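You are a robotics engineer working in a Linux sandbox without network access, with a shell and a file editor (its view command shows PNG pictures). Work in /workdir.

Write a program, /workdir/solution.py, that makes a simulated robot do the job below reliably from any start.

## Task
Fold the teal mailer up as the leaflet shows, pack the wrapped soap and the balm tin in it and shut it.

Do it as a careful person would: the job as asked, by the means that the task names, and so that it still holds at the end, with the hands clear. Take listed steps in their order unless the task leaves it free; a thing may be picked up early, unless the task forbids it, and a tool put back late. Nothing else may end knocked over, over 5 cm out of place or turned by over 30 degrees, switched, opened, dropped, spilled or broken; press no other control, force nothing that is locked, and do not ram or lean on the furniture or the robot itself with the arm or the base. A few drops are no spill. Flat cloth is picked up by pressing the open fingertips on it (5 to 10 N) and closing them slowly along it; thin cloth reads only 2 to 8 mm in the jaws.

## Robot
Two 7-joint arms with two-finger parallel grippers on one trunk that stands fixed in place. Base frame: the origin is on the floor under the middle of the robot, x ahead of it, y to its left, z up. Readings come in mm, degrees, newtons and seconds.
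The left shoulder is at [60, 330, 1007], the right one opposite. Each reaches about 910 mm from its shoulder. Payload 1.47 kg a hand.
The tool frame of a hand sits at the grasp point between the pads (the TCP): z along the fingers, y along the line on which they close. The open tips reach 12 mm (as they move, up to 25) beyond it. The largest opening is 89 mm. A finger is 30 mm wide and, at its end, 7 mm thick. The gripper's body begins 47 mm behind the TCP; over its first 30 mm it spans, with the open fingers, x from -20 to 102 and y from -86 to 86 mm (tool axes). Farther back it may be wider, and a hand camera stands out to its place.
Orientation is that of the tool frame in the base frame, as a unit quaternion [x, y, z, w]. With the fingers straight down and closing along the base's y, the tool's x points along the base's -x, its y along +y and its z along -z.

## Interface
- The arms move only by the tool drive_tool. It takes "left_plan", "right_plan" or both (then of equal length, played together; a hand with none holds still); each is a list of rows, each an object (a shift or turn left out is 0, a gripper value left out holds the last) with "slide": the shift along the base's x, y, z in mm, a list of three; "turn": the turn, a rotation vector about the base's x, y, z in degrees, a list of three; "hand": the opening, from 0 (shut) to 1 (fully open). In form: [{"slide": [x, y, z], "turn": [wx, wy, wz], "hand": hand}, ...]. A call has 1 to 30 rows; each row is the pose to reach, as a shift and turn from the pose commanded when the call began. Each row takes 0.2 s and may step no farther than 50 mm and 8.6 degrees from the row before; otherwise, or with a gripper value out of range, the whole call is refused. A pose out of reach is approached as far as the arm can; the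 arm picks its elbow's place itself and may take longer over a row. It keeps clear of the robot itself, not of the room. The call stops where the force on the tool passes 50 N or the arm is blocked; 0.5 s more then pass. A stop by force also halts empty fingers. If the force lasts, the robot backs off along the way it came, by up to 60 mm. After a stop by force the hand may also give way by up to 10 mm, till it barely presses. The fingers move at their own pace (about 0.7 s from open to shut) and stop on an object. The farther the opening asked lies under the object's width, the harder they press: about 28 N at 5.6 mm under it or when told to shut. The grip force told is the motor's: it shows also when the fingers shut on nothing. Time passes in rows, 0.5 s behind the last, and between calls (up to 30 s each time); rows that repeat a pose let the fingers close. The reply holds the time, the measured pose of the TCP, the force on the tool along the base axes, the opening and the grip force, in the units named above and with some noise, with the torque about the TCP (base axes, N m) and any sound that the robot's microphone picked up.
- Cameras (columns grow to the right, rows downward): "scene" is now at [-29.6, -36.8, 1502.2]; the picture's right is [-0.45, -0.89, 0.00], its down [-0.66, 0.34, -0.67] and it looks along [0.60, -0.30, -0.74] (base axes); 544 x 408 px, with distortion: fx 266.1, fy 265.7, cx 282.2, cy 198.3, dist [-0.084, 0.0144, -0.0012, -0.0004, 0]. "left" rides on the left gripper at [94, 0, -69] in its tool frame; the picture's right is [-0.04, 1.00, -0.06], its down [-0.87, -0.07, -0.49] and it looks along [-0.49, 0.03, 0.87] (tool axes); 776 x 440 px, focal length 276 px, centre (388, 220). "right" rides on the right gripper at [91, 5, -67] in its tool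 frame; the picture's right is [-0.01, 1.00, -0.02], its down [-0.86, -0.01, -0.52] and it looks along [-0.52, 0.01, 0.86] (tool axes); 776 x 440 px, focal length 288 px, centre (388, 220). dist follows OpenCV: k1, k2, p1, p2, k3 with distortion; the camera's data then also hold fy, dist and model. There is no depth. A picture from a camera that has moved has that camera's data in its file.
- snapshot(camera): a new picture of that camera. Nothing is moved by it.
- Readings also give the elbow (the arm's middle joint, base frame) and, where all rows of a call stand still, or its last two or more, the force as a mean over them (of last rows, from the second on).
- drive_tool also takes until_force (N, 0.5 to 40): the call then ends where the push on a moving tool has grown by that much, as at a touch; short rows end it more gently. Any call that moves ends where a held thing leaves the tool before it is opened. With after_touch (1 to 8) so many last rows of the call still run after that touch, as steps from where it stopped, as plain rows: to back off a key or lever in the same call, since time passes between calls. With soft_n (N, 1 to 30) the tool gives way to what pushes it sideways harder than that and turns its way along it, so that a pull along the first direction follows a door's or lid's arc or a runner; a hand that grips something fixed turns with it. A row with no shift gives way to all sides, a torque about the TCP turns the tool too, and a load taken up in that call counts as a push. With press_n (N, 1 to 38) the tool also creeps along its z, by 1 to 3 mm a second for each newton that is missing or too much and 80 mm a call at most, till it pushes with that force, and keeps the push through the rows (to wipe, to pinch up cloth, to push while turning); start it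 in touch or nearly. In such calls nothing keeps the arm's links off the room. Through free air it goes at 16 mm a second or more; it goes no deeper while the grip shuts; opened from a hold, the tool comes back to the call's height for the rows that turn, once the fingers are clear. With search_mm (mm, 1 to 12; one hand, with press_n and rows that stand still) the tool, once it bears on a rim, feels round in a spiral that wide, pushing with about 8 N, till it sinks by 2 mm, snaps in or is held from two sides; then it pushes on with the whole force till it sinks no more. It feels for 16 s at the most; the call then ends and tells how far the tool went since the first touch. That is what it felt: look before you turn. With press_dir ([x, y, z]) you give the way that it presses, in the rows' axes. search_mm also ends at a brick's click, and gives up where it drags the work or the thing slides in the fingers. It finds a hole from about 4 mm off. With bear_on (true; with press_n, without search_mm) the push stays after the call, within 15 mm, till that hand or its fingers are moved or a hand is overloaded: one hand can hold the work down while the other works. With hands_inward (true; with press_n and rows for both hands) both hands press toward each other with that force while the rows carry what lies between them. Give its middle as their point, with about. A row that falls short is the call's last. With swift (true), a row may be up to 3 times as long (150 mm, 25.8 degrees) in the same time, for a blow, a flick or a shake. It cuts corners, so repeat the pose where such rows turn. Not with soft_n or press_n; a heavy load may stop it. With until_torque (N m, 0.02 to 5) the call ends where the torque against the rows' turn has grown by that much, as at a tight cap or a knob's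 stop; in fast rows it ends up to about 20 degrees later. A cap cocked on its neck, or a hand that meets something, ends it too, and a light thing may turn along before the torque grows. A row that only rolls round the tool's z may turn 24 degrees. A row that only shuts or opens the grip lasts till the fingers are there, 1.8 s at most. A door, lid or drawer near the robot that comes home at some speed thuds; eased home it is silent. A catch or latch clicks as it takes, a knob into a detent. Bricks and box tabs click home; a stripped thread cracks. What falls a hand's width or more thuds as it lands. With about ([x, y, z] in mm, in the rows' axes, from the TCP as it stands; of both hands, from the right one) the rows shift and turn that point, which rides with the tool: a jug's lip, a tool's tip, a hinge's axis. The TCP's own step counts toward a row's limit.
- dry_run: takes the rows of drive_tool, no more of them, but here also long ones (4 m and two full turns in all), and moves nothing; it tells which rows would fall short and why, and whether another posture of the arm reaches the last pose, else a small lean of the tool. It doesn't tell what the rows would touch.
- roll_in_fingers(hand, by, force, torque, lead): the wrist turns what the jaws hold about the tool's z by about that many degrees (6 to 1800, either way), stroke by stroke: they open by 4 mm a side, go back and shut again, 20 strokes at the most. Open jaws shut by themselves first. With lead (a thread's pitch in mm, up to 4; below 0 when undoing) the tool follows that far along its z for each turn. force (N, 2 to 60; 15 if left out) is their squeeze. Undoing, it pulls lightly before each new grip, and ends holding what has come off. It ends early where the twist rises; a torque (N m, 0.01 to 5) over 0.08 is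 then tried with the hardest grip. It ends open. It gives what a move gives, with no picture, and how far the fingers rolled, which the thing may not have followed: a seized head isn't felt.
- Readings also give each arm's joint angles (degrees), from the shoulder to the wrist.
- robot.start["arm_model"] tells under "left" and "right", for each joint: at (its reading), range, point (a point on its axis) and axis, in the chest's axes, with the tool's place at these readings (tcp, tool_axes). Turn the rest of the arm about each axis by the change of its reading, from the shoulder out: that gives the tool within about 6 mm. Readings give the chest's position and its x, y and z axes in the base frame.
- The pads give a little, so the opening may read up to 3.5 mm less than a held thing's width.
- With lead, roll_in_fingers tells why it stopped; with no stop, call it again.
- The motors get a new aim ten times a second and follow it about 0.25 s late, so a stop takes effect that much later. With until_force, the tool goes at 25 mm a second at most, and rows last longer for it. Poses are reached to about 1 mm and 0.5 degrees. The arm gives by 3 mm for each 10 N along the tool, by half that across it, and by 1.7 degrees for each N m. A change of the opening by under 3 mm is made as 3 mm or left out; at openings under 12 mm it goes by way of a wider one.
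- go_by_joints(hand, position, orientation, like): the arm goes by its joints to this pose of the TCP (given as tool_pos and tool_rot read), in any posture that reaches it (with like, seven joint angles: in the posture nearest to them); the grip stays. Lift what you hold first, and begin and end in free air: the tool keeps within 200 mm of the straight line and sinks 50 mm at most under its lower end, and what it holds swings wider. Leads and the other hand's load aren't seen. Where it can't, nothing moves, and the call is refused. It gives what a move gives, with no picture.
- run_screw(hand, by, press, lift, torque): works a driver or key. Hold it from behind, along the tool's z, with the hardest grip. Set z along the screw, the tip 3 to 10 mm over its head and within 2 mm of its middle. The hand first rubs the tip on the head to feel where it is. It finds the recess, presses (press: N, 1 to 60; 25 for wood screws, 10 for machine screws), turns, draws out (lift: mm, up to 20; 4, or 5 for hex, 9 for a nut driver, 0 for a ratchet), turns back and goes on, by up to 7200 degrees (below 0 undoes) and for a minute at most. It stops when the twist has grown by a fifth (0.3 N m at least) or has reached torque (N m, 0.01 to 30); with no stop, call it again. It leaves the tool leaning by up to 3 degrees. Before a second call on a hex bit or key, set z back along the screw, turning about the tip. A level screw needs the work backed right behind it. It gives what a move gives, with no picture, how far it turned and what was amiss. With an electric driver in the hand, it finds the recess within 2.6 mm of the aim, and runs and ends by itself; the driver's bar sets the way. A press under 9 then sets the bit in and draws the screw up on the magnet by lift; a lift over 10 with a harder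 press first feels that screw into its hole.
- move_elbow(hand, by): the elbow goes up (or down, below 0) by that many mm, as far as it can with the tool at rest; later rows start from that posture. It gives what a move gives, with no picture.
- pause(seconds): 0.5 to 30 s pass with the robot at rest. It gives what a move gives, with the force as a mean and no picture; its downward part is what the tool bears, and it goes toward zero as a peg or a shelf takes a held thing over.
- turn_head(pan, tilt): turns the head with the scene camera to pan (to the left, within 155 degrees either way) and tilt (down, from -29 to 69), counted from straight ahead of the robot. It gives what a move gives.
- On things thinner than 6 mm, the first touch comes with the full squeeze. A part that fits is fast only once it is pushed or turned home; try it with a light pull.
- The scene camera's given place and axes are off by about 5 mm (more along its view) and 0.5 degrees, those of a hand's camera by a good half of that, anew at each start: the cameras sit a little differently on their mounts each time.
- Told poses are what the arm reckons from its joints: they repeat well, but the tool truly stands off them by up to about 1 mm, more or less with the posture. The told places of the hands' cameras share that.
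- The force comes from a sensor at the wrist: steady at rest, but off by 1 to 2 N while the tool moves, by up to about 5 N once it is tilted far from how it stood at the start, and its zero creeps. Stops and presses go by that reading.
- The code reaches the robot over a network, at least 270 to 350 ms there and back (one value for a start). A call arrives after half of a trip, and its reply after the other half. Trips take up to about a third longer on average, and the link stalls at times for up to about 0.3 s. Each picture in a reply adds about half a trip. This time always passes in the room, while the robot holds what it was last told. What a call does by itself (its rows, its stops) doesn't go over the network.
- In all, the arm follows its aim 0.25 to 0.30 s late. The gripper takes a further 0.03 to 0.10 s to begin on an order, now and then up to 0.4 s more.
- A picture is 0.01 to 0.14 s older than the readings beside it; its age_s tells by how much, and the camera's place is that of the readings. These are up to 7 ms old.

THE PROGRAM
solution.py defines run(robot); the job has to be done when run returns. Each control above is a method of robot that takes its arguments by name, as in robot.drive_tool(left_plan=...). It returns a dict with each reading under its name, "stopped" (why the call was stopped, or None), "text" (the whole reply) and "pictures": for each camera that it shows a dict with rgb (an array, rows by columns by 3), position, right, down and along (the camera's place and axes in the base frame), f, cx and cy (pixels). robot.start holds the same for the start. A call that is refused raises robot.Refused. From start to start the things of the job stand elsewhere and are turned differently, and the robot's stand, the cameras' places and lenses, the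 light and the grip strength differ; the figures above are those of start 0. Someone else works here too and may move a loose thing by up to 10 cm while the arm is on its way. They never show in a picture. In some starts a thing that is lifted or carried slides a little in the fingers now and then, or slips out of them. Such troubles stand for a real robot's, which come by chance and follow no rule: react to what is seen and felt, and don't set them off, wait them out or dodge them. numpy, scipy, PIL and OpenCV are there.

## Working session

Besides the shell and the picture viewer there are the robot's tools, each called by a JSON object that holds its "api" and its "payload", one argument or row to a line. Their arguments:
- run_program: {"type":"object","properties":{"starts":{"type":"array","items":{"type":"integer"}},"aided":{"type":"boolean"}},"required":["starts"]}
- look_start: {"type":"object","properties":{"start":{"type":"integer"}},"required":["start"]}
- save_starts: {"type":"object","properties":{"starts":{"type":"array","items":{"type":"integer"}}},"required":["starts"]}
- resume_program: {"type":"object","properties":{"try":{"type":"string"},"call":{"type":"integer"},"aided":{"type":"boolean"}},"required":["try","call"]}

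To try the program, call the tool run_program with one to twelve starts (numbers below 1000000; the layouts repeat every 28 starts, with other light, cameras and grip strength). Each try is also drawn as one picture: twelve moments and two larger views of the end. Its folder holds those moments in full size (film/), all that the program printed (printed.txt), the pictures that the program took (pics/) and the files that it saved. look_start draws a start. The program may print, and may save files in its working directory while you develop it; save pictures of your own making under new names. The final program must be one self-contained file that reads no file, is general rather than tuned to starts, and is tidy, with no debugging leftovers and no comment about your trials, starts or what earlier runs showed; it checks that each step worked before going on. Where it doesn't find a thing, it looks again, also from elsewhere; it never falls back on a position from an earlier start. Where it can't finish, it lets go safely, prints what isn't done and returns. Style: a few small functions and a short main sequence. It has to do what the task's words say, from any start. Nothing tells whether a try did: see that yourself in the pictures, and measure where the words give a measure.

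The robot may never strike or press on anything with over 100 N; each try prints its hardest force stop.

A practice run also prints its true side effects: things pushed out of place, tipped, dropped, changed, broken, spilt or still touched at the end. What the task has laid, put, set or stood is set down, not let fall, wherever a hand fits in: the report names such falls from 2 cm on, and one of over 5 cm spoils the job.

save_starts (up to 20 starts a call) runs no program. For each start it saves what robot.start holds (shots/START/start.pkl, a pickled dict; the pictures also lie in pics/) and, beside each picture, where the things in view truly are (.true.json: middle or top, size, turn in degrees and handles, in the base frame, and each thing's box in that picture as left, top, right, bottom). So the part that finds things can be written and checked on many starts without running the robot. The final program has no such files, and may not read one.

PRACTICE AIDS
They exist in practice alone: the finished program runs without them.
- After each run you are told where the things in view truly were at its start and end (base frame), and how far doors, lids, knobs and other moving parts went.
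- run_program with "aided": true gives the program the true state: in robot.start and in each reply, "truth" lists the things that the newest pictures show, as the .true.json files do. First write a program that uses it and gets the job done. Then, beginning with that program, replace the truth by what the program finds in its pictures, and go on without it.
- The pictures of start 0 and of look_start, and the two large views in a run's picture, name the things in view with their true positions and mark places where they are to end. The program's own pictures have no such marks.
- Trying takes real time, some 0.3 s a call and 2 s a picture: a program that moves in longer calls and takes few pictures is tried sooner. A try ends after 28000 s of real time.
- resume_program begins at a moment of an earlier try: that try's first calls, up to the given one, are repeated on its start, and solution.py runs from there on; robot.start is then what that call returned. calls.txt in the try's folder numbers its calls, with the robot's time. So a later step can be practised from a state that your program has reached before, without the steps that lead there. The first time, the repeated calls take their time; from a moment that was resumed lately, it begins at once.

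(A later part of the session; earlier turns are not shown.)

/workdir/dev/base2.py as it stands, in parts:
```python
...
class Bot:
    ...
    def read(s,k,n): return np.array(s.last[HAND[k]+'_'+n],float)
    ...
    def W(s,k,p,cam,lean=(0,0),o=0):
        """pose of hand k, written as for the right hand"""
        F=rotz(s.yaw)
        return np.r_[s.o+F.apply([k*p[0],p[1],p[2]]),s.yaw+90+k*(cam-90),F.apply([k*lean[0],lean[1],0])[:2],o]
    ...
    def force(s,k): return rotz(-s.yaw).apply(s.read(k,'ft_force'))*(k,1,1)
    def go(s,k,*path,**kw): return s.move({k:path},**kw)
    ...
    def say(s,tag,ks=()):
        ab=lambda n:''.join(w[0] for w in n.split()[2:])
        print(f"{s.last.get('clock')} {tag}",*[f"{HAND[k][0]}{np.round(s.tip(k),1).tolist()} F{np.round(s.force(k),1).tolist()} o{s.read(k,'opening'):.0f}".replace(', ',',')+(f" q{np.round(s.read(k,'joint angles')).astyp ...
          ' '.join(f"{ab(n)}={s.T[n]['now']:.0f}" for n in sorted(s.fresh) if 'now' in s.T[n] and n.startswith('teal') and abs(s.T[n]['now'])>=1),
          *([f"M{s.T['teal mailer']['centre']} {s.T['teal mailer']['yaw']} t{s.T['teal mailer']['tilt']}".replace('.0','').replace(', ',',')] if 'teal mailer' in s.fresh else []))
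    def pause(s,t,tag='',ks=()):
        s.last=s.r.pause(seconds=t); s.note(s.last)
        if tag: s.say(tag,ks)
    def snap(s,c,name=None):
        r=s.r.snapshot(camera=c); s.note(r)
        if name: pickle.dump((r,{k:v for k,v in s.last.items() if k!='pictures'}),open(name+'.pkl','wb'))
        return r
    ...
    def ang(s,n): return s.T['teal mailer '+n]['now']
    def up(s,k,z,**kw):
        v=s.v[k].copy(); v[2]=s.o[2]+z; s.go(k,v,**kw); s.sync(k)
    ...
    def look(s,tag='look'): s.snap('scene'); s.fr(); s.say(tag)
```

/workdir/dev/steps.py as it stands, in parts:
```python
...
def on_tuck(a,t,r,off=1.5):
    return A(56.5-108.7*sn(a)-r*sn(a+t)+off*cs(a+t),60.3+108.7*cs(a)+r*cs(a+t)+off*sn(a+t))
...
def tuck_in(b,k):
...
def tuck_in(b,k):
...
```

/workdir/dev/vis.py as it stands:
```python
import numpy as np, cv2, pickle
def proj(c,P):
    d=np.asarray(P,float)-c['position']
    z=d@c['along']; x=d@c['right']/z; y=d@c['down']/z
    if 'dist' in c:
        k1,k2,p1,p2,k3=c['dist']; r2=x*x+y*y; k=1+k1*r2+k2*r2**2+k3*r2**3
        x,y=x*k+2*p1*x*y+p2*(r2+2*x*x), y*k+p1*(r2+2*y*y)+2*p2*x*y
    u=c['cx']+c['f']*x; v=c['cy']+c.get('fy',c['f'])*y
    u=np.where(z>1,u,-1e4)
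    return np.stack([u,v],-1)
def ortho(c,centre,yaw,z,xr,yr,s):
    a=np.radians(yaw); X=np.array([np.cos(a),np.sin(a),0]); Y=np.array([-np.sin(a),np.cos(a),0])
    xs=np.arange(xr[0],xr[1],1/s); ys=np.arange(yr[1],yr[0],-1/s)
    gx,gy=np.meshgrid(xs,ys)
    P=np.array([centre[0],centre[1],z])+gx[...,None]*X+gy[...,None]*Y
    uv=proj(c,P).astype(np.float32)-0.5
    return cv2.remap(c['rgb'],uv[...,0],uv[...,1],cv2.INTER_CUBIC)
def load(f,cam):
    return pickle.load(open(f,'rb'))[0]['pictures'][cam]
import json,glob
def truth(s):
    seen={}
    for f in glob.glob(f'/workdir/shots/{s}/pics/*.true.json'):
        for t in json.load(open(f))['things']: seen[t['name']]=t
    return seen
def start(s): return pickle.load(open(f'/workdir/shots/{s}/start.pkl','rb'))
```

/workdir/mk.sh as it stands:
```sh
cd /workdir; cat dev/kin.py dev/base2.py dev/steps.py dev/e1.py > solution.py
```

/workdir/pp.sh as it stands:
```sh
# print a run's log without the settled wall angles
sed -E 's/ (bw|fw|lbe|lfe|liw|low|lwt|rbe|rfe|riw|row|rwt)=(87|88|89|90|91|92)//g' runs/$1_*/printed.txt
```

{"api": "resume_program", "payload": {
  "try": "061_start16",
  "call": 346,
  "aided": true
}}

```text
start 16: the program ran to its end; ended at 848 s after 47 calls; force stops 0; side effects: none; picture: runs/062_start16/film.png
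truly, at the start (base frame, mm): teal mailer middle [493.0, -183.0, 734.0], turned -96.0 degrees; wrapped soap middle [441.0, -495.0, 742.0], turned 11.0 degrees; teal mailer inside top [497.0, -184.0, 736.0], turned -96.0 degrees; balm tin middle [528.0, -449.0, 742.0], turned -9.0 degrees; teal mailer left front ear middle [422.0, -60.0, 734.0], turned to -0.0 degrees (shut 90.0, open 0.0); teal mailer left outer wall middle [507.0, -61.0, 734.0], turned to -0.0 degrees (shut 90.0, open 0.0); teal mailer left wall top middle [510.0, -28.0, 734.0], turned to 0.0 degrees (shut 90.0, open 0.0); teal mailer left inner wall middle [514.0, 4.0, 734.0], turned to 0.0 degrees (shut 90.0, open 0.0); teal mailer front wall middle [408.0, -174.0, 734.0], turned to 0.0 degrees (shut 90.0, open 0.0); teal mailer left back ear middle [590.0, -78.0, 734.0], turned to 0.0 degrees (shut 90.0, open 0.0); teal mailer back wall middle [579.0, -193.0, 734.0], turned to -0.0 degrees (shut 90.0, open 0.0); scrap tin middle [518.0, 116.0, 746.0], turned -140.0 degrees; teal mailer right inner wall middle [473.0, -370.0, 734.0], turned to 0.0 degrees (shut 90.0, open 0.0); teal mailer right front ear middle [396.0, -288.0, 734.0], turned to -0.0 degrees (shut 90.0, open 0.0); teal mailer left lid wing middle [675.0, -99.0, 734.0], turned to 0.0 degrees (shut 90.0, open 0.0); teal mailer right outer wall middle [480.0, -305.0, 734.0], turned to -0.0 degrees (shut 90.0, open 0.0)
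truly, at the end (base frame, mm): teal mailer middle [536.0, -219.0, 734.0], turned -115.0 degrees; wrapped soap middle [555.0, -190.0, 745.0], turned 154.0 degrees; teal mailer inside top [540.0, -221.0, 736.0], turned -115.0 degrees; balm tin middle [519.0, -257.0, 745.0], turned 53.0 degrees; teal mailer tuck flap middle [522.0, -213.0, 887.0], turned to 76.5 degrees (shut 90.0, open 0.0); teal mailer front wall middle [485.0, -195.0, 764.0], turned to 89.8 degrees (shut 90.0, open 0.0); teal mailer lid middle [567.0, -233.0, 843.0], turned to 25.9 degrees (shut 90.0, open 0.0); teal mailer right lid wing middle [513.0, -303.0, 835.0], turned to 78.7 degrees (shut 90.0, open 0.0); teal mailer left lid wing middle [591.0, -141.0, 836.0], turned to 55.5 degrees (shut 90.0, open 0.0); teal mailer right wall top middle [498.0, -301.0, 793.0], turned to 87.3 degrees (shut 90.0, open 0.0); teal mailer left wall top middle [574.0, -137.0, 793.0], turned to 93.0 degrees (shut 90.0, open 0.0); teal mailer right front ear middle [470.0, -288.0, 763.0], turned to 89.5 degrees (shut 90.0, open 0.0); teal mailer right inner wall middle [500.0, -297.0, 765.0], turned to 91.9 degrees (shut 90.0, open 0.0); teal mailer left inner wall middle [573.0, -141.0, 764.0], turned to 86.3 degrees (shut 90.0, open 0.0); teal mailer right outer wall middle [497.0, -304.0, 764.0], turned to 89.5 degrees (shut 90.0, open 0.0); teal mailer left outer wall middle [576.0, -134.0, 764.0], turned to 89.5 degrees (shut 90.0, open 0.0)
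truly, parts that move: teal mailer left front ear turns from 90 (shut) to 0 (open) degrees: -0 at the start, -0 to 90 on the way, 89.5 at the end; teal mailer left outer wall turns from 90 (shut) to 0 (open) degrees: -0 at the start, -0 to 90.4 on the way, 89.5 at the end; teal mailer left wall top turns from 90 (shut) to 0 (open) degrees: 0 at the start, 0 to 93 on the way, 93 at the end; teal mailer left inner wall turns from 90 (shut) to 0 (open) degrees: 0 at the start, 0 to 88.5 on the way, 86.3 at the end; teal mailer front wall turns from 90 (shut) to 0 (open) degrees: 0 at the start, 0 to 89.8 on the way, 89.8 at the end; teal mailer left back ear turns from 90 (shut) to 0 (open) degrees: 0 at the start, 0 to 90 on the way, 89.5 at the end; teal mailer back wall turns from 90 (shut) to 0 (open) degrees: -0 at the start, -0 to 91.3 on the way, 89.5 at the end; teal mailer right inner wall turns from 90 (shut) to 0 (open) degrees: 0 at the start, 0 to 92 on the way, 91.9 at the end
.4 a40 r[-13.1,-53.5,131.9] F[0.9,0.2,0.1] o0 bw=91 fw=90 lbe=90 lfe=90 liw=86 llw=88 low=90 lwt=93 l=38 rlw=87 rwt=87 tf=76 M[492,-202,734] -114 t0
792.9 a52 r[-13.8,-65.3,108.7] F[1.2,-0.5,0.7] o0 bw=91 fw=90 lbe=90 lfe=90 liw=86 llw=89 low=90 lwt=93 l=44 rlw=88 rwt=87 tf=84 M[492,-202,734] -114 t0
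794.5 a64 r[-13.6,-72.9,82.7] F[0.7,-0.0,-0.1] o0 bw=91 fw=90 lbe=90 lfe=90 liw=86 llw=88 low=90 lwt=93 l=36 rfe=90 rlw=86 tf=75 M[492,-202,734] -115 t0
795.7 63 82 r[-13.4,-68.2,80.1] F[0.9,0.1,-0.3] o0 bw=91 fw=90 lbe=90 lfe=90 liw=86 llw=88 low=90 lwt=93 l=36 rfe=90 rlw=86 tf=75 M[492,-202,734] -115 t0
797.1 60 95 r[-13.7,-60.1,82.1] F[0.1,-0.8,0.0] o0 bw=91 fw=90 lbe=90 lfe=90 liw=86 llw=88 low=90 lwt=93 l=33 rlw=86 rwt=87 tf=80 M[492,-202,734] -115 t0
799.0 57 114 r[-13.4,-47.7,84.1] F[1.1,-1.0,0.3] o0 bw=90 fw=90 lbe=90 lfe=90 liw=86 llw=87 low=90 lwt=93 l=28 rlw=82 rwt=87 tf=91 M[492,-202,734] -115 t0
800.6 62 112 r[-13.7,-51.2,75.5] F[1.1,-1.0,0.2] o0 bw=90 fw=90 lbe=90 lfe=90 liw=86 llw=87 low=90 lwt=93 l=29 rlw=82 rwt=87 tf=93 M[493,-202,734] -115 t0
802.2 68 106 r[-13.6,-55.6,65.9] F[1.0,-0.2,1.3] o0 fw=90 lbe=90 lfe=90 liw=86 llw=87 low=90 lwt=93 l=31 rfe=90 rlw=82 rwt=87 tf=98 M[493,-202,734] -115 t0
804.0 off r[16.3,-74.9,125.2] F[0.5,0.0,0.1] o0 bw=90 fw=90 lbe=90 lfe=90 liw=86 llw=87 low=90 lwt=93 l=31 rlw=82 rwt=87 tf=75 M[493,-202,734] -115 t0
808.8 look fw=90 lfe=90 llw=82 low=90 lwt=93 l=30 rfe=90 riw=92 rlw=82 row=90 rwt=87 tf=75 M[491,-203,734] -114 t0
813.3 lid 65 r[-4.1,-23.7,102.8] F[1.1,-0.4,0.3] o0 fw=90 lfe=90 liw=86 llw=57 lwt=93 l=26 rfe=90 riw=92 rlw=79 row=90 rwt=87 tf=83 M[521,-212,734] -115 t0
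814.9 lid 75 r[-4.0,-28.6,88.7] F[1.2,-0.1,2.1] o0 fw=90 lfe=90 liw=86 llw=56 lwt=93 l=27 rfe=90 riw=92 rlw=79 row=90 rwt=87 tf=94 M[521,-212,734] -115 t0
816.4 lid 82 r[-3.6,-32.2,76.6] F[1.3,-0.6,2.8] o0 fw=90 lfe=90 liw=86 llw=56 lwt=93 l=27 rfe=90 riw=92 rlw=79 row=90 rwt=87 tf=109 M[521,-212,734] -115 t0
817.6 lid 87 r[-3.6,-33.0,68.3] F[0.6,-1.1,2.9] o0 fw=90 lfe=90 liw=86 llw=56 lwt=93 l=27 rfe=90 riw=92 rlw=79 row=90 rwt=87 tf=118 M[521,-212,734] -115 t0
820.4 home r[-3.4,-33.0,49.9] F[1.1,-1.4,2.3] o0 fw=90 lfe=90 liw=86 low=90 lwt=93 l=27 rfe=90 riw=92 rlw=79 row=90 rwt=87 tf=128 M[523,-213,734] -115 t0
825.7 up fw=90 lfe=90 liw=86 llw=56 low=90 lwt=93 l=26 rfe=90 riw=92 row=90 rwt=87 tf=76 M[536,-219,734] -115 t0
846.9 look fw=90 lfe=90 liw=86 llw=56 low=90 lwt=93 l=26 rfe=90 riw=92 row=90 rwt=87 tf=76 M[536,-219,734] -115 t0
```

```bash
cd /workdir && sh pp.sh 062 | cut -c1-150 | grep -v "^joints" | head -14
```

```text
741.2 look liw=86 llw=56 lwt=93 l=11 rlw=79 tf=75 M[484,-189,734] -113 t0
760.8 beside r[106.9,32.7,142.8] F[1.0,0.1,-0.1] o0 l[107.2,33.2,142.6] F[-0.3,0.1,0.8] o0 liw=86 llw=57 lwt=93 l=11 rlw=79 tf=75 M[483,-190,734] -113
762.6 in r[99.2,32.6,143.0] F[5.3,-0.1,1.5] o0 l[98.3,32.9,142.2] F[3.0,0.0,0.9] o0 liw=86 llw=83 lwt=93 l=10 rlw=98 tf=75 M[483,-190,734] -113 t0
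764.3 squeeze r[96.4,32.9,143.1] F[9.9,-0.3,1.5] o0 l[98.1,33.5,142.2] F[7.4,0.0,1.7] o0 liw=86 llw=99 lwt=93 l=10 rlw=101 tf=75 M[485,-188,734] -113 
766.1 a35 r[95.5,6.5,131.1] F[12.8,0.3,3.8] o0 l[98.4,8.1,131.2] F[9.5,-0.9,3.3] o0 liw=86 llw=99 lwt=93 l=26 rlw=102 tf=75 M[485,-188,734] -113 t0
768.0 a55 r[94.7,-15.4,109.4] F[9.8,-1.2,2.6] o0 l[98.4,-12.8,110.4] F[9.6,-0.2,3.1] o0 liw=86 llw=97 lwt=93 l=42 rlw=102 tf=75 M[487,-189,734] -113 t
769.8 a74 r[94.3,-27.7,83.2] F[10.3,0.7,1.0] o0 l[98.5,-24.6,83.9] F[8.9,1.1,1.3] o0 liw=86 llw=96 lwt=93 rlw=102 tf=74 M[493,-191,734] -113 t0
775.6 held r[94.4,-27.9,83.0] F[10.0,0.7,0.6] o0 l[98.5,-24.8,83.7] F[9.8,-0.2,1.9] o0 liw=86 llw=96 lwt=93 tf=74 M[493,-191,734] -113 t0
778.7 rel r[117.8,-26.9,84.1] F[0.4,-0.0,0.0] o0 l[118.1,-26.5,83.7] F[-0.4,0.4,0.4] o0 liw=86 llw=86 lwt=93 tf=74 M[491,-193,734] -112 t0
778.7 look liw=86 llw=86 lwt=93 rlw=86 M[491,-193,734] -112 t0
783.7 touch l[93.4,22.6,60.4] F[-0.1,0.3,1.1] o0 liw=86 llw=86 lwt=93 rlw=86 M[491,-200,734] -114 t0
785.7 hold l[90.8,26.0,59.9] F[2.8,-9.7,25.1] o0 liw=86 llw=88 lwt=93 l=35 rlw=86 M[492,-202,734] -114 t0
785.7 look liw=86 llw=88 lwt=93 l=35 rlw=86 M[492,-202,734] -114 t0
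790.4 a40 r[-13.1,-53.5,131.9] F[0.9,0.2,0.1] o0 liw=86 llw=88 lwt=93 l=38 rlw=87 tf=76 M[492,-202,734] -114 t0
```

```bash
cd /workdir
python3 - <<'E'
s=open('dev/steps.py').read()
s+='''def tuck_in(b,k):
    Q=lambda rear,front,z:b.W(k,(0,(rear+front)/2,z),0,(0,0),rear-front)
    b.go(k,b.W(k,(130,-10,170),0,(0,0),88),Q(34,-54,170))
    for p in ((34,-54,125),(34,-54,97),(30,-50,86),(28,-45,82),(27,-46,78.4),(26,-50,75.5),(25,-58,72),(25,-63,67)):
        b.go(k,Q(*p),Q(*p),step=5,tag=f'{p}')
        if np.linalg.norm(b.force(k))>20: raise SystemExit
    b.go(k,Q(25,-63,110),*[Q(-30,-30,110)]*4,tag='off')
def shut(b,k):
    b.go(k,*[b.W(k,(0,*on_tuck(a,0,-12)+(7,0)),0,(0,0),0) for a in (65,75,82,92)],step=3,tag='lid',until_force=10)
    b.go(k,*[b.v[k]]*15,press_n=12,press_dir=[0,0,-1],tag='home'); b.pause(3)
    b.up(k,120); b.snap('scene'); b.say('up')
'''
open('dev/steps.py','w').write(s)
E
cat > dev/e1.py <<'E'
def run(robot):
    b=Bot(robot); b.look()
    b.go(-1,b.W(-1,(220,0,120),0))
    tuck_in(b,1); b.look()
    shut(b,1); b.pause(20); b.look(); b.snap('left'); b.snap('right')
E
sh mk.sh; sed -n 364,368p runs/062_start16/calls.txt
```

```text
364 780.9 s drive_tool
365 783.7 s drive_tool
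366 785.7 s drive_tool
367 786.0 s snapshot
368 788.8 s drive_tool
```

{"api": "resume_program", "payload": {
  "try": "062_start16",
  "call": 366,
  "aided": true
}}

```text
start 16: the program ran to its end; ended at 841 s after 23 calls; force stops 0; side effects: gift box lid is still touched; gift box flap is still touched; picture: runs/063_start16/film.png
truly, at the start (base frame, mm): teal mailer middle [493.0, -183.0, 734.0], turned -96.0 degrees; wrapped soap middle [441.0, -495.0, 742.0], turned 11.0 degrees; teal mailer inside top [497.0, -184.0, 736.0], turned -96.0 degrees; balm tin middle [528.0, -449.0, 742.0], turned -9.0 degrees; teal mailer left front ear middle [422.0, -60.0, 734.0], turned to -0.0 degrees (shut 90.0, open 0.0); teal mailer left outer wall middle [507.0, -61.0, 734.0], turned to -0.0 degrees (shut 90.0, open 0.0); teal mailer left wall top middle [510.0, -28.0, 734.0], turned to 0.0 degrees (shut 90.0, open 0.0); teal mailer left inner wall middle [514.0, 4.0, 734.0], turned to 0.0 degrees (shut 90.0, open 0.0); teal mailer front wall middle [408.0, -174.0, 734.0], turned to 0.0 degrees (shut 90.0, open 0.0); teal mailer left back ear middle [590.0, -78.0, 734.0], turned to 0.0 degrees (shut 90.0, open 0.0); teal mailer back wall middle [579.0, -193.0, 734.0], turned to -0.0 degrees (shut 90.0, open 0.0); scrap tin middle [518.0, 116.0, 746.0], turned -140.0 degrees; teal mailer right inner wall middle [473.0, -370.0, 734.0], turned to 0.0 degrees (shut 90.0, open 0.0); teal mailer right front ear middle [396.0, -288.0, 734.0], turned to -0.0 degrees (shut 90.0, open 0.0); teal mailer left lid wing middle [675.0, -99.0, 734.0], turned to 0.0 degrees (shut 90.0, open 0.0); teal mailer right outer wall middle [480.0, -305.0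, 734.0], turned to -0.0 degrees (shut 90.0, open 0.0)
truly, at the end (base frame, mm): teal mailer middle [491.0, -182.0, 734.0], turned -114.0 degrees; wrapped soap middle [511.0, -154.0, 745.0], turned 155.0 degrees; teal mailer inside top [495.0, -184.0, 736.0], turned -114.0 degrees; balm tin middle [476.0, -218.0, 745.0], turned 53.0 degrees; teal mailer tuck flap middle [469.0, -172.0, 839.0], turned to 136.5 degrees (shut 90.0, open 0.0); teal mailer lid middle [504.0, -188.0, 829.0], turned to 49.0 degrees (shut 90.0, open 0.0); teal mailer right lid wing middle [457.0, -258.0, 813.0], turned to 87.8 degrees (shut 90.0, open 0.0); teal mailer right wall top middle [455.0, -265.0, 793.0], turned to 87.3 degrees (shut 90.0, open 0.0); teal mailer left lid wing middle [524.0, -106.0, 813.0], turned to 87.8 degrees (shut 90.0, open 0.0); teal mailer front wall middle [439.0, -159.0, 764.0], turned to 89.7 degrees (shut 90.0, open 0.0); teal mailer left wall top middle [528.0, -100.0, 793.0], turned to 93.0 degrees (shut 90.0, open 0.0); teal mailer right inner wall middle [456.0, -261.0, 765.0], turned to 92.0 degrees (shut 90.0, open 0.0); teal mailer back wall middle [543.0, -205.0, 764.0], turned to 90.4 degrees (shut 90.0, open 0.0); teal mailer right outer wall middle [453.0, -268.0, 764.0], turned to 89.5 degrees (shut 90.0, open 0.0); teal mailer left outer wall middle [529.0, -97.0, 764.0], turned to 89.5 degrees (shut 90.0, open 0.0); teal mailer left inner wall middle [526.0, -103.0, 764.0], turned to 86.3 degrees (shut 90.0, open 0.0)
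truly, parts that move: teal mailer left front ear turns from 90 (shut) to 0 (open) degrees: -0 at the start, -0 to 90 on the way, 89.5 at the end; teal mailer left outer wall turns from 90 (shut) to 0 (open) degrees: -0 at the start, -0 to 90.4 on the way, 89.5 at the end; teal mailer left wall top turns from 90 (shut) to 0 (open) degrees: 0 at the start, 0 to 93 on the way, 93 at the end; teal mailer left inner wall turns from 90 (shut) to 0 (open) degrees: 0 at the start, 0 to 86.3 on the way, 86.3 at the end; teal mailer front wall turns from 90 (shut) to 0 (open) degrees: 0 at the start, 0 to 89.7 on the way, 89.7 at the end; teal mailer left back ear turns from 90 (shut) to 0 (open) degrees: 0 at the start, 0 to 0 on the way, 0 at the end; teal mailer back wall turns from 90 (shut) to 0 (open) degrees: -0 at the start, -0 to 91.3 on the way, 90.4 at the end; teal mailer right inner wall turns from 90 (shut) to 0 (open) degrees: 0 at the start, 0 to 92 on the way, 92 at the end
785.7 look bw=91 lfe=90 liw=86 llw=88 low=90 lwt=93 l=35 riw=92 rlw=86 row=90 rwt=87 tf=74 M[492,-202,734] -114 t0
793.5 (34, -54, 125) r[0.1,-9.4,124.6] F[0.9,0.1,0.5] o88 bw=91 fw=90 liw=86 llw=86 low=90 lwt=93 l=36 riw=92 rlw=86 row=90 rwt=87 tf=80 M[502,-189,734] -110 t0
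795.7 (34, -54, 97) r[-0.1,-9.7,96.4] F[0.5,0.0,0.6] o88 bw=91 fw=90 lfe=90 liw=86 llw=88 lwt=93 l=45 riw=92 rlw=88 row=90 rwt=87 tf=94 M[502,-189,734] -110 t0
797.4 (30, -50, 86) r[-0.5,-9.6,87.4] F[-0.4,-1.0,3.2] o81 bw=91 fw=90 lfe=90 liw=86 llw=88 lwt=93 l=48 riw=92 rlw=88 row=90 rwt=87 tf=101 M[502,-189,734] -110 t0
   ! stopped in row 2 (right hand): the held thing left the tool; the commanded pose is now the measured one
800.1 (28, -45, 82) r[-0.4,-6.1,84.2] F[1.5,-0.6,5.9] o72 bw=91 fw=90 lfe=90 liw=86 llw=88 lwt=93 l=50 riw=92 rlw=88 row=90 rwt=87 tf=112 M[502,-189,734] -110 t0
801.4 (27, -46, 78.4) r[-0.1,-6.9,81.5] F[2.2,0.3,6.8] o72 bw=91 fw=90 lfe=90 liw=86 llw=88 lwt=93 l=54 riw=92 rlw=88 row=90 rwt=87 tf=111 M[502,-189,734] -110 t0
802.6 (26, -50, 75.5) r[-0.3,-9.2,78.8] F[2.3,0.8,6.2] o78 bw=91 fw=90 lfe=90 liw=86 llw=88 lwt=93 l=57 riw=92 rlw=88 row=90 rwt=87 tf=105 M[502,-189,734] -110 t0
804.6 (25, -58, 72) r[-0.2,-13.6,75.6] F[1.9,0.5,6.3] o83 bw=91 fw=90 lfe=90 liw=86 llw=88 lwt=93 l=63 riw=92 rlw=88 row=90 rwt=87 tf=93 M[502,-189,734] -111 t0
806.0 (25, -63, 67) r[0.2,-15.9,69.7] F[1.4,0.8,5.6] o88 bw=91 fw=90 lfe=90 liw=86 llw=88 lwt=93 l=71 riw=92 rlw=88 row=90 rwt=87 tf=81 M[502,-189,734] -111 t0
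808.1 off r[-0.1,-27.6,112.4] F[1.5,1.4,5.0] o21 bw=91 fw=90 liw=86 llw=88 low=90 lwt=93 l=50 riw=92 rlw=88 row=90 rwt=87 tf=133 M[492,-186,734] -114 t0
808.1 look bw=91 fw=90 liw=86 llw=88 low=90 lwt=93 l=50 riw=92 rlw=88 row=90 rwt=87 tf=133 M[492,-186,734] -114 t0
809.9 lid r[11.6,-20.3,116.3] F[0.6,0.3,5.6] o18 bw=91 fw=90 liw=86 llw=88 low=90 lwt=93 l=48 riw=92 rlw=88 row=90 rwt=87 tf=137 M[492,-183,734] -114 t0
813.7 home r[11.4,-19.7,115.2] F[2.8,-3.0,12.7] o18 bw=90 fw=90 liw=86 llw=88 low=90 lwt=93 l=51 riw=92 rlw=88 row=90 rwt=87 tf=136 M[492,-182,735] -114 t0
818.6 up bw=90 fw=90 liw=86 llw=88 low=90 lwt=93 l=49 riw=92 rlw=88 row=90 rwt=87 tf=136 M[492,-182,734] -114 t0
839.8 look bw=90 fw=90 liw=86 llw=88 low=90 lwt=93 l=49 riw=92 rlw=88 row=90 rwt=87 tf=136 M[491,-182,734] -114 t0
```

```bash
cd /workdir && sed -n 360,364p runs/062_start16/calls.txt; python3 - <<'E'
s=open('dev/steps.py').read()
s=s.replace("(30,-50,86),(28,-45,82),(27,-46,78.4),(26,-50,75.5),(25,-58,72),(25,-63,67)","(26,-48,88),(20,-44,84),(18,-44,80),(17,-45,76),(16,-46,72),(14,-48,68),(12,-50,65)")
s=s.replace("b.go(k,Q(25,-63,110),*[Q(-30,-30,110)]*4,tag='off')","b.go(k,*[Q(14,-66,66)]*2,Q(14,-66,150),*[Q(-30,-30,150)]*4,tag='off')")
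open('dev/steps.py','w').write(s)
s=open('dev/e1.py').read()
s=s.replace("    shut(b,1);","    if b.ang('lid')<65: return\n    shut(b,1);")
open('dev/e1.py','w').write(s)
E
sh mk.sh
```

```text
360 775.6 s pause
361 775.9 s snapshot
362 778.7 s drive_tool
363 779.0 s snapshot
364 780.9 s drive_tool
```

{"api": "resume_program", "payload": {
  "try": "062_start16",
  "call": 363,
  "aided": true
}}

```text
start 16: the program ran to its end; ended at 842 s after 24 calls; force stops 0; side effects: none; picture: runs/064_start16/film.png
truly, at the start (base frame, mm): teal mailer middle [493.0, -183.0, 734.0], turned -96.0 degrees; wrapped soap middle [441.0, -495.0, 742.0], turned 11.0 degrees; teal mailer inside top [497.0, -184.0, 736.0], turned -96.0 degrees; balm tin middle [528.0, -449.0, 742.0], turned -9.0 degrees; teal mailer left front ear middle [422.0, -60.0, 734.0], turned to -0.0 degrees (shut 90.0, open 0.0); teal mailer left outer wall middle [507.0, -61.0, 734.0], turned to -0.0 degrees (shut 90.0, open 0.0); teal mailer left wall top middle [510.0, -28.0, 734.0], turned to 0.0 degrees (shut 90.0, open 0.0); teal mailer left inner wall middle [514.0, 4.0, 734.0], turned to 0.0 degrees (shut 90.0, open 0.0); teal mailer front wall middle [408.0, -174.0, 734.0], turned to 0.0 degrees (shut 90.0, open 0.0); teal mailer left back ear middle [590.0, -78.0, 734.0], turned to 0.0 degrees (shut 90.0, open 0.0); teal mailer back wall middle [579.0, -193.0, 734.0], turned to -0.0 degrees (shut 90.0, open 0.0); scrap tin middle [518.0, 116.0, 746.0], turned -140.0 degrees; teal mailer right inner wall middle [473.0, -370.0, 734.0], turned to 0.0 degrees (shut 90.0, open 0.0); teal mailer right front ear middle [396.0, -288.0, 734.0], turned to -0.0 degrees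 (shut 90.0, open 0.0); teal mailer left lid wing middle [675.0, -99.0, 734.0], turned to 0.0 degrees (shut 90.0, open 0.0); teal mailer right outer wall middle [480.0, -305.0, 734.0], turned to -0.0 degrees (shut 90.0, open 0.0)
truly, at the end (base frame, mm): teal mailer middle [489.0, -192.0, 734.0], turned -112.0 degrees; teal mailer lid middle [490.0, -192.0, 791.0], turned to 91.5 degrees (shut 90.0, open 0.0); teal mailer front wall middle [436.0, -170.0, 764.0], turned to 89.3 degrees (shut 90.0, open 0.0); teal mailer tuck flap middle [439.0, -172.0, 763.0], turned to 88.1 degrees (shut 90.0, open 0.0); teal mailer right wall top middle [455.0, -275.0, 793.0], turned to 87.3 degrees (shut 90.0, open 0.0); teal mailer left wall top middle [523.0, -108.0, 793.0], turned to 93.0 degrees (shut 90.0, open 0.0); teal mailer right lid wing middle [459.0, -268.0, 769.0], turned to 89.0 degrees (shut 90.0, open 0.0); teal mailer left lid wing middle [521.0, -116.0, 769.0], turned to 88.9 degrees (shut 90.0, open 0.0); teal mailer back wall middle [541.0, -213.0, 764.0], turned to 90.9 degrees (shut 90.0, open 0.0); teal mailer right front ear middle [426.0, -263.0, 763.0], turned to 89.5 degrees (shut 90.0, open 0.0); teal mailer right inner wall middle [457.0, -272.0, 765.0], turned to 92.0 degrees (shut 90.0, open 0.0); teal mailer left inner wall middle [522.0, -112.0, 764.0], turned to 86.3 degrees (shut 90.0, open 0.0); teal mailer right outer wall middle [454.0, -278.0, 764.0], turned to 89.5 degrees (shut 90.0, open 0.0); teal mailer left outer wall middle [524.0, -105.0, 764.0], turned to 89.5 degrees (shut 90.0, open 0.0); scrap tin middle [523.0, 131.0, 746.0], turned -135.0 degrees; knurled top nut middle [562.0, 301.0, 869.0], turned -96.0 degrees
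truly, parts that move: teal mailer left front ear turns from 90 (shut) to 0 (open) degrees: -0 at the start, -0 to 89.5 on the way, 89.5 at the end; teal mailer left outer wall turns from 90 (shut) to 0 (open) degrees: -0 at the start, -0 to 89.5 on the way, 89.5 at the end; teal mailer left wall top turns from 90 (shut) to 0 (open) degrees: 0 at the start, 0 to 93 on the way, 93 at the end; teal mailer left inner wall turns from 90 (shut) to 0 (open) degrees: 0 at the start, 0 to 86.3 on the way, 86.3 at the end; teal mailer front wall turns from 90 (shut) to 0 (open) degrees: 0 at the start, 0 to 89.7 on the way, 89.3 at the end; teal mailer left back ear turns from 90 (shut) to 0 (open) degrees: 0 at the start, 0 to 0 on the way, 0 at the end; teal mailer back wall turns from 90 (shut) to 0 (open) degrees: -0 at the start, -0 to 91.3 on the way, 90.9 at the end; teal mailer right inner wall turns from 90 (shut) to 0 (open) degrees: 0 at the start, 0 to 92 on the way, 92 at the end
779.0 look fw=90 lfe=90 liw=86 llw=86 low=90 lwt=93 l=36 riw=92 rlw=86 row=90 rwt=87 tf=74 M[491,-193,734] -112 t0
787.5 (34, -54, 125) r[-0.2,-10.4,124.7] F[0.6,0.1,0.1] o88 bw=91 fw=90 liw=86 llw=87 low=90 lwt=93 l=37 riw=92 rlw=87 row=90 rwt=87 tf=80 M[491,-193,734] -112 t0
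789.7 (34, -54, 97) r[0.1,-10.7,97.1] F[0.7,-0.8,0.8] o88 bw=91 fw=90 lfe=90 liw=86 llw=88 lwt=93 l=46 riw=92 rlw=88 row=90 rwt=87 tf=95 M[491,-193,734] -112 t0
791.1 (26, -48, 88) r[-0.1,-11.9,88.0] F[0.9,-0.8,1.6] o74 bw=91 fw=90 lfe=90 liw=86 llw=88 low=90 lwt=93 l=48 riw=92 rlw=88 rwt=87 tf=105 M[491,-193,734] -112 t0
792.4 (20, -44, 84) r[-0.5,-10.4,86.9] F[0.7,0.6,3.6] o65 bw=91 fw=90 lfe=90 liw=86 llw=88 low=90 lwt=93 l=49 riw=92 rlw=88 rwt=87 tf=115 M[490,-192,734] -112 t0
793.6 (18, -44, 80) r[-0.7,-10.8,85.0] F[2.1,-0.8,7.4] o63 bw=91 fw=90 lfe=90 liw=86 llw=88 low=90 lwt=93 l=52 riw=92 rlw=88 rwt=87 tf=117 M[490,-192,734] -112 t0
794.9 (17, -45, 76) r[-0.5,-10.8,81.3] F[3.2,0.5,8.0] o64 bw=91 fw=90 lfe=90 liw=86 llw=88 low=90 lwt=93 l=57 riw=92 rlw=88 rwt=87 tf=120 M[490,-192,734] -112 t0
796.1 (16, -46, 72) r[-0.7,-11.0,78.8] F[3.7,1.4,9.4] o64 bw=91 fw=90 lfe=90 liw=86 llw=88 low=90 lwt=93 l=60 riw=92 rlw=88 rwt=87 tf=121 M[490,-192,734] -112 t0
797.9 (14, -48, 68) r[-0.6,-11.6,77.0] F[3.6,0.6,13.6] o65 bw=91 fw=90 lfe=90 liw=86 llw=88 low=90 lwt=93 l=61 riw=92 rlw=88 rwt=87 tf=120 M[490,-192,734] -112 t0
799.1 (12, -50, 65) r[-0.8,-11.9,76.5] F[5.3,3.1,15.4] o66 bw=91 fw=90 lfe=90 liw=86 llw=88 low=90 lwt=93 l=62 riw=92 rlw=88 rwt=87 tf=120 M[490,-192,734] -112 t0
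801.8 off r[-0.5,-30.4,149.8] F[1.0,0.2,-0.1] o0 bw=91 fw=90 lfe=90 liw=86 llw=88 low=90 lwt=93 l=73 riw=92 rlw=88 rwt=87 tf=102 M[489,-192,734] -112 t0
801.8 look bw=91 fw=90 lfe=90 liw=86 llw=88 low=90 lwt=93 l=73 riw=92 rlw=88 rwt=87 tf=102 M[489,-192,734] -112 t0
810.2 lid r[-0.4,-33.1,58.9] F[0.9,0.4,2.3] o0 bw=91 fw=89 lfe=90 liw=86 llw=89 low=90 lwt=93 l=91 riw=92 rlw=89 rwt=87 tf=89 M[489,-192,734] -112 t0
814.1 home r[-0.4,-32.8,57.6] F[5.2,-2.2,13.2] o0 bw=91 fw=89 lfe=90 liw=86 llw=89 low=90 lwt=93 l=92 riw=92 rlw=89 rwt=87 tf=88 M[489,-192,734] -112 t0
819.3 up bw=91 fw=89 lfe=90 liw=86 llw=89 lwt=93 l=92 riw=92 rlw=89 row=90 rwt=87 tf=88 M[489,-192,734] -112 t0
840.6 look bw=91 fw=89 lfe=90 liw=86 llw=89 lwt=93 l=92 riw=92 rlw=89 row=90 rwt=87 tf=88 M[489,-192,734] -112 t0
```

```bash
cd /workdir
for r in 026 027 034 036 040 042 047 048; do echo "== $r"; sed -n '/^def run/,$p' runs/${r}_start16/solution.py; done; grep -l "drag\|slide" runs/0[01]*/printed.txt | head -20
```

```text
== 026
def run(robot):
    b=Bot(robot); b.snap('scene'); b.fr(); W=b.W
    k=-1; P=lambda y,z:W(k,(22,y-15,z),270); z0=0
    Y=rotz(b.yaw).apply([0,1,0])
    b.go(1,*[b.v[1]]*3,press_n=38,press_dir=[0,0,-1],bear_on=True,tag='hold')
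    b.go(k,*[b.v[k]]*5,press_n=12,press_dir=Y.tolist(),bear_on=True,tag='press')
    for j in range(8):
        b.go(k,b.v[k]+A(0,0,4,0,0,0,0),step=1,press_n=12,press_dir=Y.tolist(),bear_on=True,tag='lift')
    b.say('',[1])
    arc=lambda a:P(-56.5-58.5*cs(a)-1.5*sn(a),z0+58.5*sn(a)-2)
    b.go(k,*[arc(a) for a in range(40,56,5)],step=3,tag='55')
    b.go(k,P(-58,47),step=5,tag='90')
    if b.ang('front wall')<50: return
    for a in(110,125,130,135): b.go(k,P(-56.5-46*cs(a)-1.5*sn(a),1.5+46*sn(a)-1.5*cs(a)),step=4,tag=f'a{a}')
    b.pause(8,'held',[k,1])
    b.go(k,P(-60,50),P(-100,50),step=10,tag='rel')
    b.up(-1,100); b.up(1,100); b.snap('scene'); b.say('')
== 027
def run(robot):
    b=Bot(robot); b.snap('scene'); b.fr(); W=b.W
    k=-1; P=lambda y,z:W(k,(22,y-15,z),270); z0=0
    Y=rotz(b.yaw).apply([0,1,0])
    b.go(k,P(-122,40),P(-122,10)); b.go(k,P(-122,1.5),P(-118,1.5),step=3,tag='low')
    b.go(k,*[b.v[k]]*8,press_n=9,press_dir=Y.tolist(),bear_on=True,tag='press')
    for j in range(3):
        b.go(k,b.v[k]+A(0,0,9,0,0,0,0),step=1.5,press_n=9,press_dir=Y.tolist(),bear_on=True,tag='lift')
    arc=lambda a:P(-56.5-58.5*cs(a)-1.5*sn(a),z0+58.5*sn(a)-6)
    b.go(k,*[arc(a) for a in range(45,61,5)],step=3,tag='60')
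    b.go(k,P(-58,47),step=5,tag='90')
    if b.ang('front wall')<50: return
    for a in(110,125,130,135,140): b.go(k,P(-56.5-46*cs(a)-1.5*sn(a),1.5+46*sn(a)-1.5*cs(a)),step=4,tag=f'a{a}')
    b.pause(8,'held',[k,1])
    b.go(k,P(-60,50),P(-100,50),step=10,tag='rel')
    b.up(-1,100); b.up(1,100); b.snap('scene'); b.say(''); b.fr()
    k=1; P=lambda y,z:W(k,(100,y+15,z),90,(15,0))
    b.travel(k,P(222,8),100)
    b.hold(-1,(35,25,3),270,(15,-15))
    b.go(k,P(222,-6),step=1,until_force=2,tag='table'); z0=b.tip(k)[2]; b.verbose=False
    b.go(k,P(222,z0+1),P(217,z0+.5),tag='free')
    b.snap('right','r1')
== 034
def run(robot):
    b=Bot(robot); b.look(); back(b)
== 036
def run(robot):
    b=Bot(robot); b.look(); b.snap('right')
    ear(b,1,1); ear(b,1,-1); b.snap('right'); b.look()
    side(b,1); b.snap('right'); b.look()
== 040
def run(robot):
    b=Bot(robot); b.look()
    b.release(-1); b.look()
    spin(b,-1,0); spin(b,1,270)
    b.hold(1,(35,-5,3),270,(15,-5)); b.look()
    b.go(-1,b.W(-1,(190,60,110),0))
    ear(b,-1,1); ear(b,-1,-1); b.look()
    side(b,-1); b.look()
    spin(b,-1,270); b.look()
    hold_ears(b,-1); b.snap('left'); b.snap('right'); b.look()
== 042
def run(robot):
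    b=Bot(robot); b.look(); b.v[-1][6]=0
    k=-1
    b.go(k,*[b.v[k]]*8,press_n=1,press_dir=[0,0,-1],soft_n=1,tag='released')
    p=b.tip(k); b.yaw=-112; b.o[0]+=15
    b.move({k:[b.W(k,p,270)],1:[b.W(1,(120,0,140),270)]},step=4,deg=2,tag='turned')
    b.go(k,*[b.v[k]]*8,press_n=25,press_dir=[0,0,-1],bear_on=True,soft_n=2)
    b.go(k,*[b.v[k]]*3,press_n=25,press_dir=[0,0,-1],bear_on=True,tag='hold'); b.look()
    b.verbose=True; b.say('',[1,-1]); b.verbose=False
    roll(b,1); b.snap('right'); b.look()
== 047
def run(robot):
    b=Bot(robot); b.look(); b.v[-1][6]=0; b.snap('right')
    seat(b,1); hold_wall(b,1)
    b.go(-1,*[b.W(-1,(92,0,8),270,(0,0),22)]*4,b.W(-1,(92,0,110),270,(0,0),22)); b.look()
    b.o[1]-=25; b.go(1,b.W(1,(89.5,0,12),270),step=5,tag='moved')
    spin(b,-1,0); b.look()
    side(b,-1); b.look()
    spin(b,-1,270); b.look(); b.snap('left')
    roll(b,-1); seat(b,-1); b.look()
== 048
def run(robot):
    b=Bot(robot); b.look(); b.v[1][6]=0; b.snap('right')
    side(b,-1); b.look()
    spin(b,-1,270); b.look(); b.snap('left')
    roll(b,-1); seat(b,-1); b.look()
runs/013_start14/printed.txt
runs/016_start14/printed.txt
runs/017_start14/printed.txt
```

```bash
cd /workdir && cat runs/027_start16/printed.txt | cut -c1-130; python3 - <<'E'
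import sys; sys.path.insert(0,'dev')
from vis import *
for s in (0,1,2,3,4,10,11,13,15,21,27):
    d=start(s); print(s,np.round(d['left_tool_pos']),np.round(d['left_tool_rot'],1),np.round(d['right_tool_pos']),np.round(d['right_tool_rot'],1),np.round(d['left_joint angles']),np.round(d['right_joint angles']))
print(d.keys()); print({k:(v if k!='rgb' else v.shape) for k,v in d['pictures']['left'].items()}); print(d['arm_model']['right']['range'])
E
```

```text
57.1 low l[21.9,-133.5,1.5] F[0.0,0.2,0.2] o0 fw=8 M[495,-183,734] -97 t0
59.6 press l[21.4,-130.1,0.3] F[2.9,-10.2,3.3] o0 fw=6 M[495,-183,734] -97 t0
61.6 lift l[21.5,-128.5,8.4] F[0.2,-8.2,0.3] o0 fw=14 M[495,-183,734] -97 t0
63.6 lift l[21.5,-125.8,16.8] F[0.8,-6.3,-1.0] o0 fw=23 M[495,-183,734] -97 t0
65.7 lift l[21.6,-121.6,26.0] F[0.2,-5.6,-1.0] o0 fw=33 M[495,-183,734] -97 t0
68.5 60 l[21.6,-99.2,47.0] F[-0.4,-4.3,0.9] o0 fw=63 M[495,-183,734] -97 t0
70.5 90 l[21.2,-69.7,49.3] F[-0.2,-3.2,0.9] o0 fw=94 M[495,-183,734] -97 t0
72.2 a110 l[21.3,-53.4,47.5] F[0.0,-3.2,0.7] o0 fw=113 M[495,-183,734] -97 t0
73.8 a125 l[21.5,-42.9,41.9] F[-0.3,-3.3,0.9] o0 fw=127 M[495,-183,734] -97 t0
75.0 a130 l[21.6,-39.9,40.2] F[-0.2,-3.3,0.8] o0 fw=131 M[495,-183,734] -97 t0
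76.2 a135 l[21.6,-36.5,38.4] F[0.2,-3.8,2.2] o0 fw=135 M[495,-183,734] -97 t0
77.5 a140 l[21.5,-34.2,36.4] F[1.3,-5.8,4.1] o0 fw=138 lfe=-6 rfe=-6 M[495,-183,734] -97 t0
86.3 held l[21.4,-33.8,36.0] F[0.7,-4.9,3.6] o0 r[35.1,0.5,4.4] F[0.6,-1.0,36.3] o0 fw=139 lfe=-8 rfe=-8 M[495,-183,734] -97 t0
89.7 rel l[22.0,-108.6,52.0] F[-0.1,0.3,0.2] o0 fw=82 M[495,-183,734] -97 t0
92.7  fw=82 M[489,-184,734] -97 t0
108.9 hold l[34.3,29.4,6.4] F[2.2,-1.1,33.5] o0 fw=82 M[492,-185,734] -97 t0
110.2 table r[100.9,228.5,3.1] F[0.9,1.3,2.8] o0 fw=82 M[492,-185,734] -97 t0
112.2 free r[100.5,231.7,3.0] F[0.2,0.2,-0.1] o0 fw=82 M[492,-185,734] -97 t0
0 [ 462.  -26. 1056.] [0. 1. 0. 0.] [ 274. -373.  979.] [0. 1. 0. 0.] [  34.   12.    9.   88.   -2.   80. -137.] [-54. -64.  29. 155.  26.  87. 138.]
1 [ 391.  -28. 1067.] [0. 1. 0. 0.] [ 393. -366. 1050.] [ 0.  1.  0. -0.] [  42.    2.    6.   99.   -0.   80. -133.] [-56. -37.  37. 129.  22.  83. 152.]
2 [ 462.    3. 1050.] [0. 1. 0. 0.] [ 394. -460. 1070.] [ 0.  1. -0.  0.] [  27.    8.   13.   94.   -2.   78. -140.] [-59. -28.  30. 122.  13.  82. 146.]
3 [ 433.  164. 1004.] [-0.  1.  0.  0.] [ 435. -158. 1042.] [0. 1. 0. 0.] [  50.  -14.  -24.  124.   -6.   69. -151.] [  66.  -17.  -36.  118.  -10.   76. -147.]
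4 [461.  36. 994.] [0. 1. 0. 0.] [ 340. -314.  985.] [0. 1. 0. 0.] [  24.    4.   12.  107.   -1.   68. -143.] [-61. -62.  45. 144.  39.  89. 143.]
10 [ 389.   49. 1077.] [0. 1. 0. 0.] [ 448. -319. 1047.] [0. 1. 0. 0.] [  36.   -9.    4.  109.    1.   80. -140.] [  63.  -30.  -49.  121.  -22.   81. -158.]
11 [ 462.   18. 1026.] [0. 1. 0. 0.] [ 444. -335. 1012.] [0. 1. 0. 0.] [  25.    6.   14.  100.   -1.   74. -141.] [-56. -28.  46. 127.  21.  74. 161.]
13 [463. -12. 972.] [0. 1. 0. 0.] [ 393. -422. 1075.] [ 0.  1.  0. -0.] [  25.   11.   16.  103.   -4.   66. -137.] [-60. -32.  33. 123.  17.  85. 148.]
15 [461. -48. 976.] [-0.  1. -0.  0.] [ 316. -420. 1049.] [0. 1. 0. 0.] [  36.   15.    9.   96.   -2.   68. -135.] [-58. -48.  26. 138.  18.  87. 139.]
21 [ 415.  205. 1076.] [0. 1. 0. 0.] [ 381.  -90. 1059.] [0. 1. 0. 0.] [  82.  -33.  -47.  118.  -24.   87. -138.] [  46.  -15.   -8.  118.   -2.   78. -141.]
27 [ 422.  281. 1022.] [0. 1. 0. 0.] [ 383.  -80. 1054.] [0. 1. 0. 0.] [-53. -36.  48. 128.  27.  79. 163.] [  44.  -14.   -6.  117.   -2.   77. -141.]
dict_keys(['stopped', 'text', 'clock', 'left_tool_pos', 'left_tool_rot', 'left_ft_force', 'left_torque', 'left_opening', 'left_grip_force', 'left_joint angles', 'left_elbow', 'right_tool_pos', 'right_tool_rot', 'right_ft_force', 'right_torque', 'right_opening', 'right_grip_force', 'right_joint angles', 'right_elbow', 'chest position', 'chest axes', 'head pan, tilt', 'pictures', 'arm_model'])
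{'position': array([ 327.5,  282.5, 1090.3]), 'right': array([ 0.0464,  0.9987, -0.019 ]), 'down': array([ 0.8877, -0.0326,  0.4593]), 'along': array([ 0.4581, -0.0381, -0.8881]), 'f': 291.7, 'cx': 388.0, 'cy': 220.0, 'age_s': 0.094, 'rgb': (440, 776, 3)}
[[-175.0, 175.0], [-116.0, 118.0], [-175.0, 175.0], [-3.0, 181.0], [-175.0, 175.0], [-95.0, 178.0], [-175.0, 175.0]]
```

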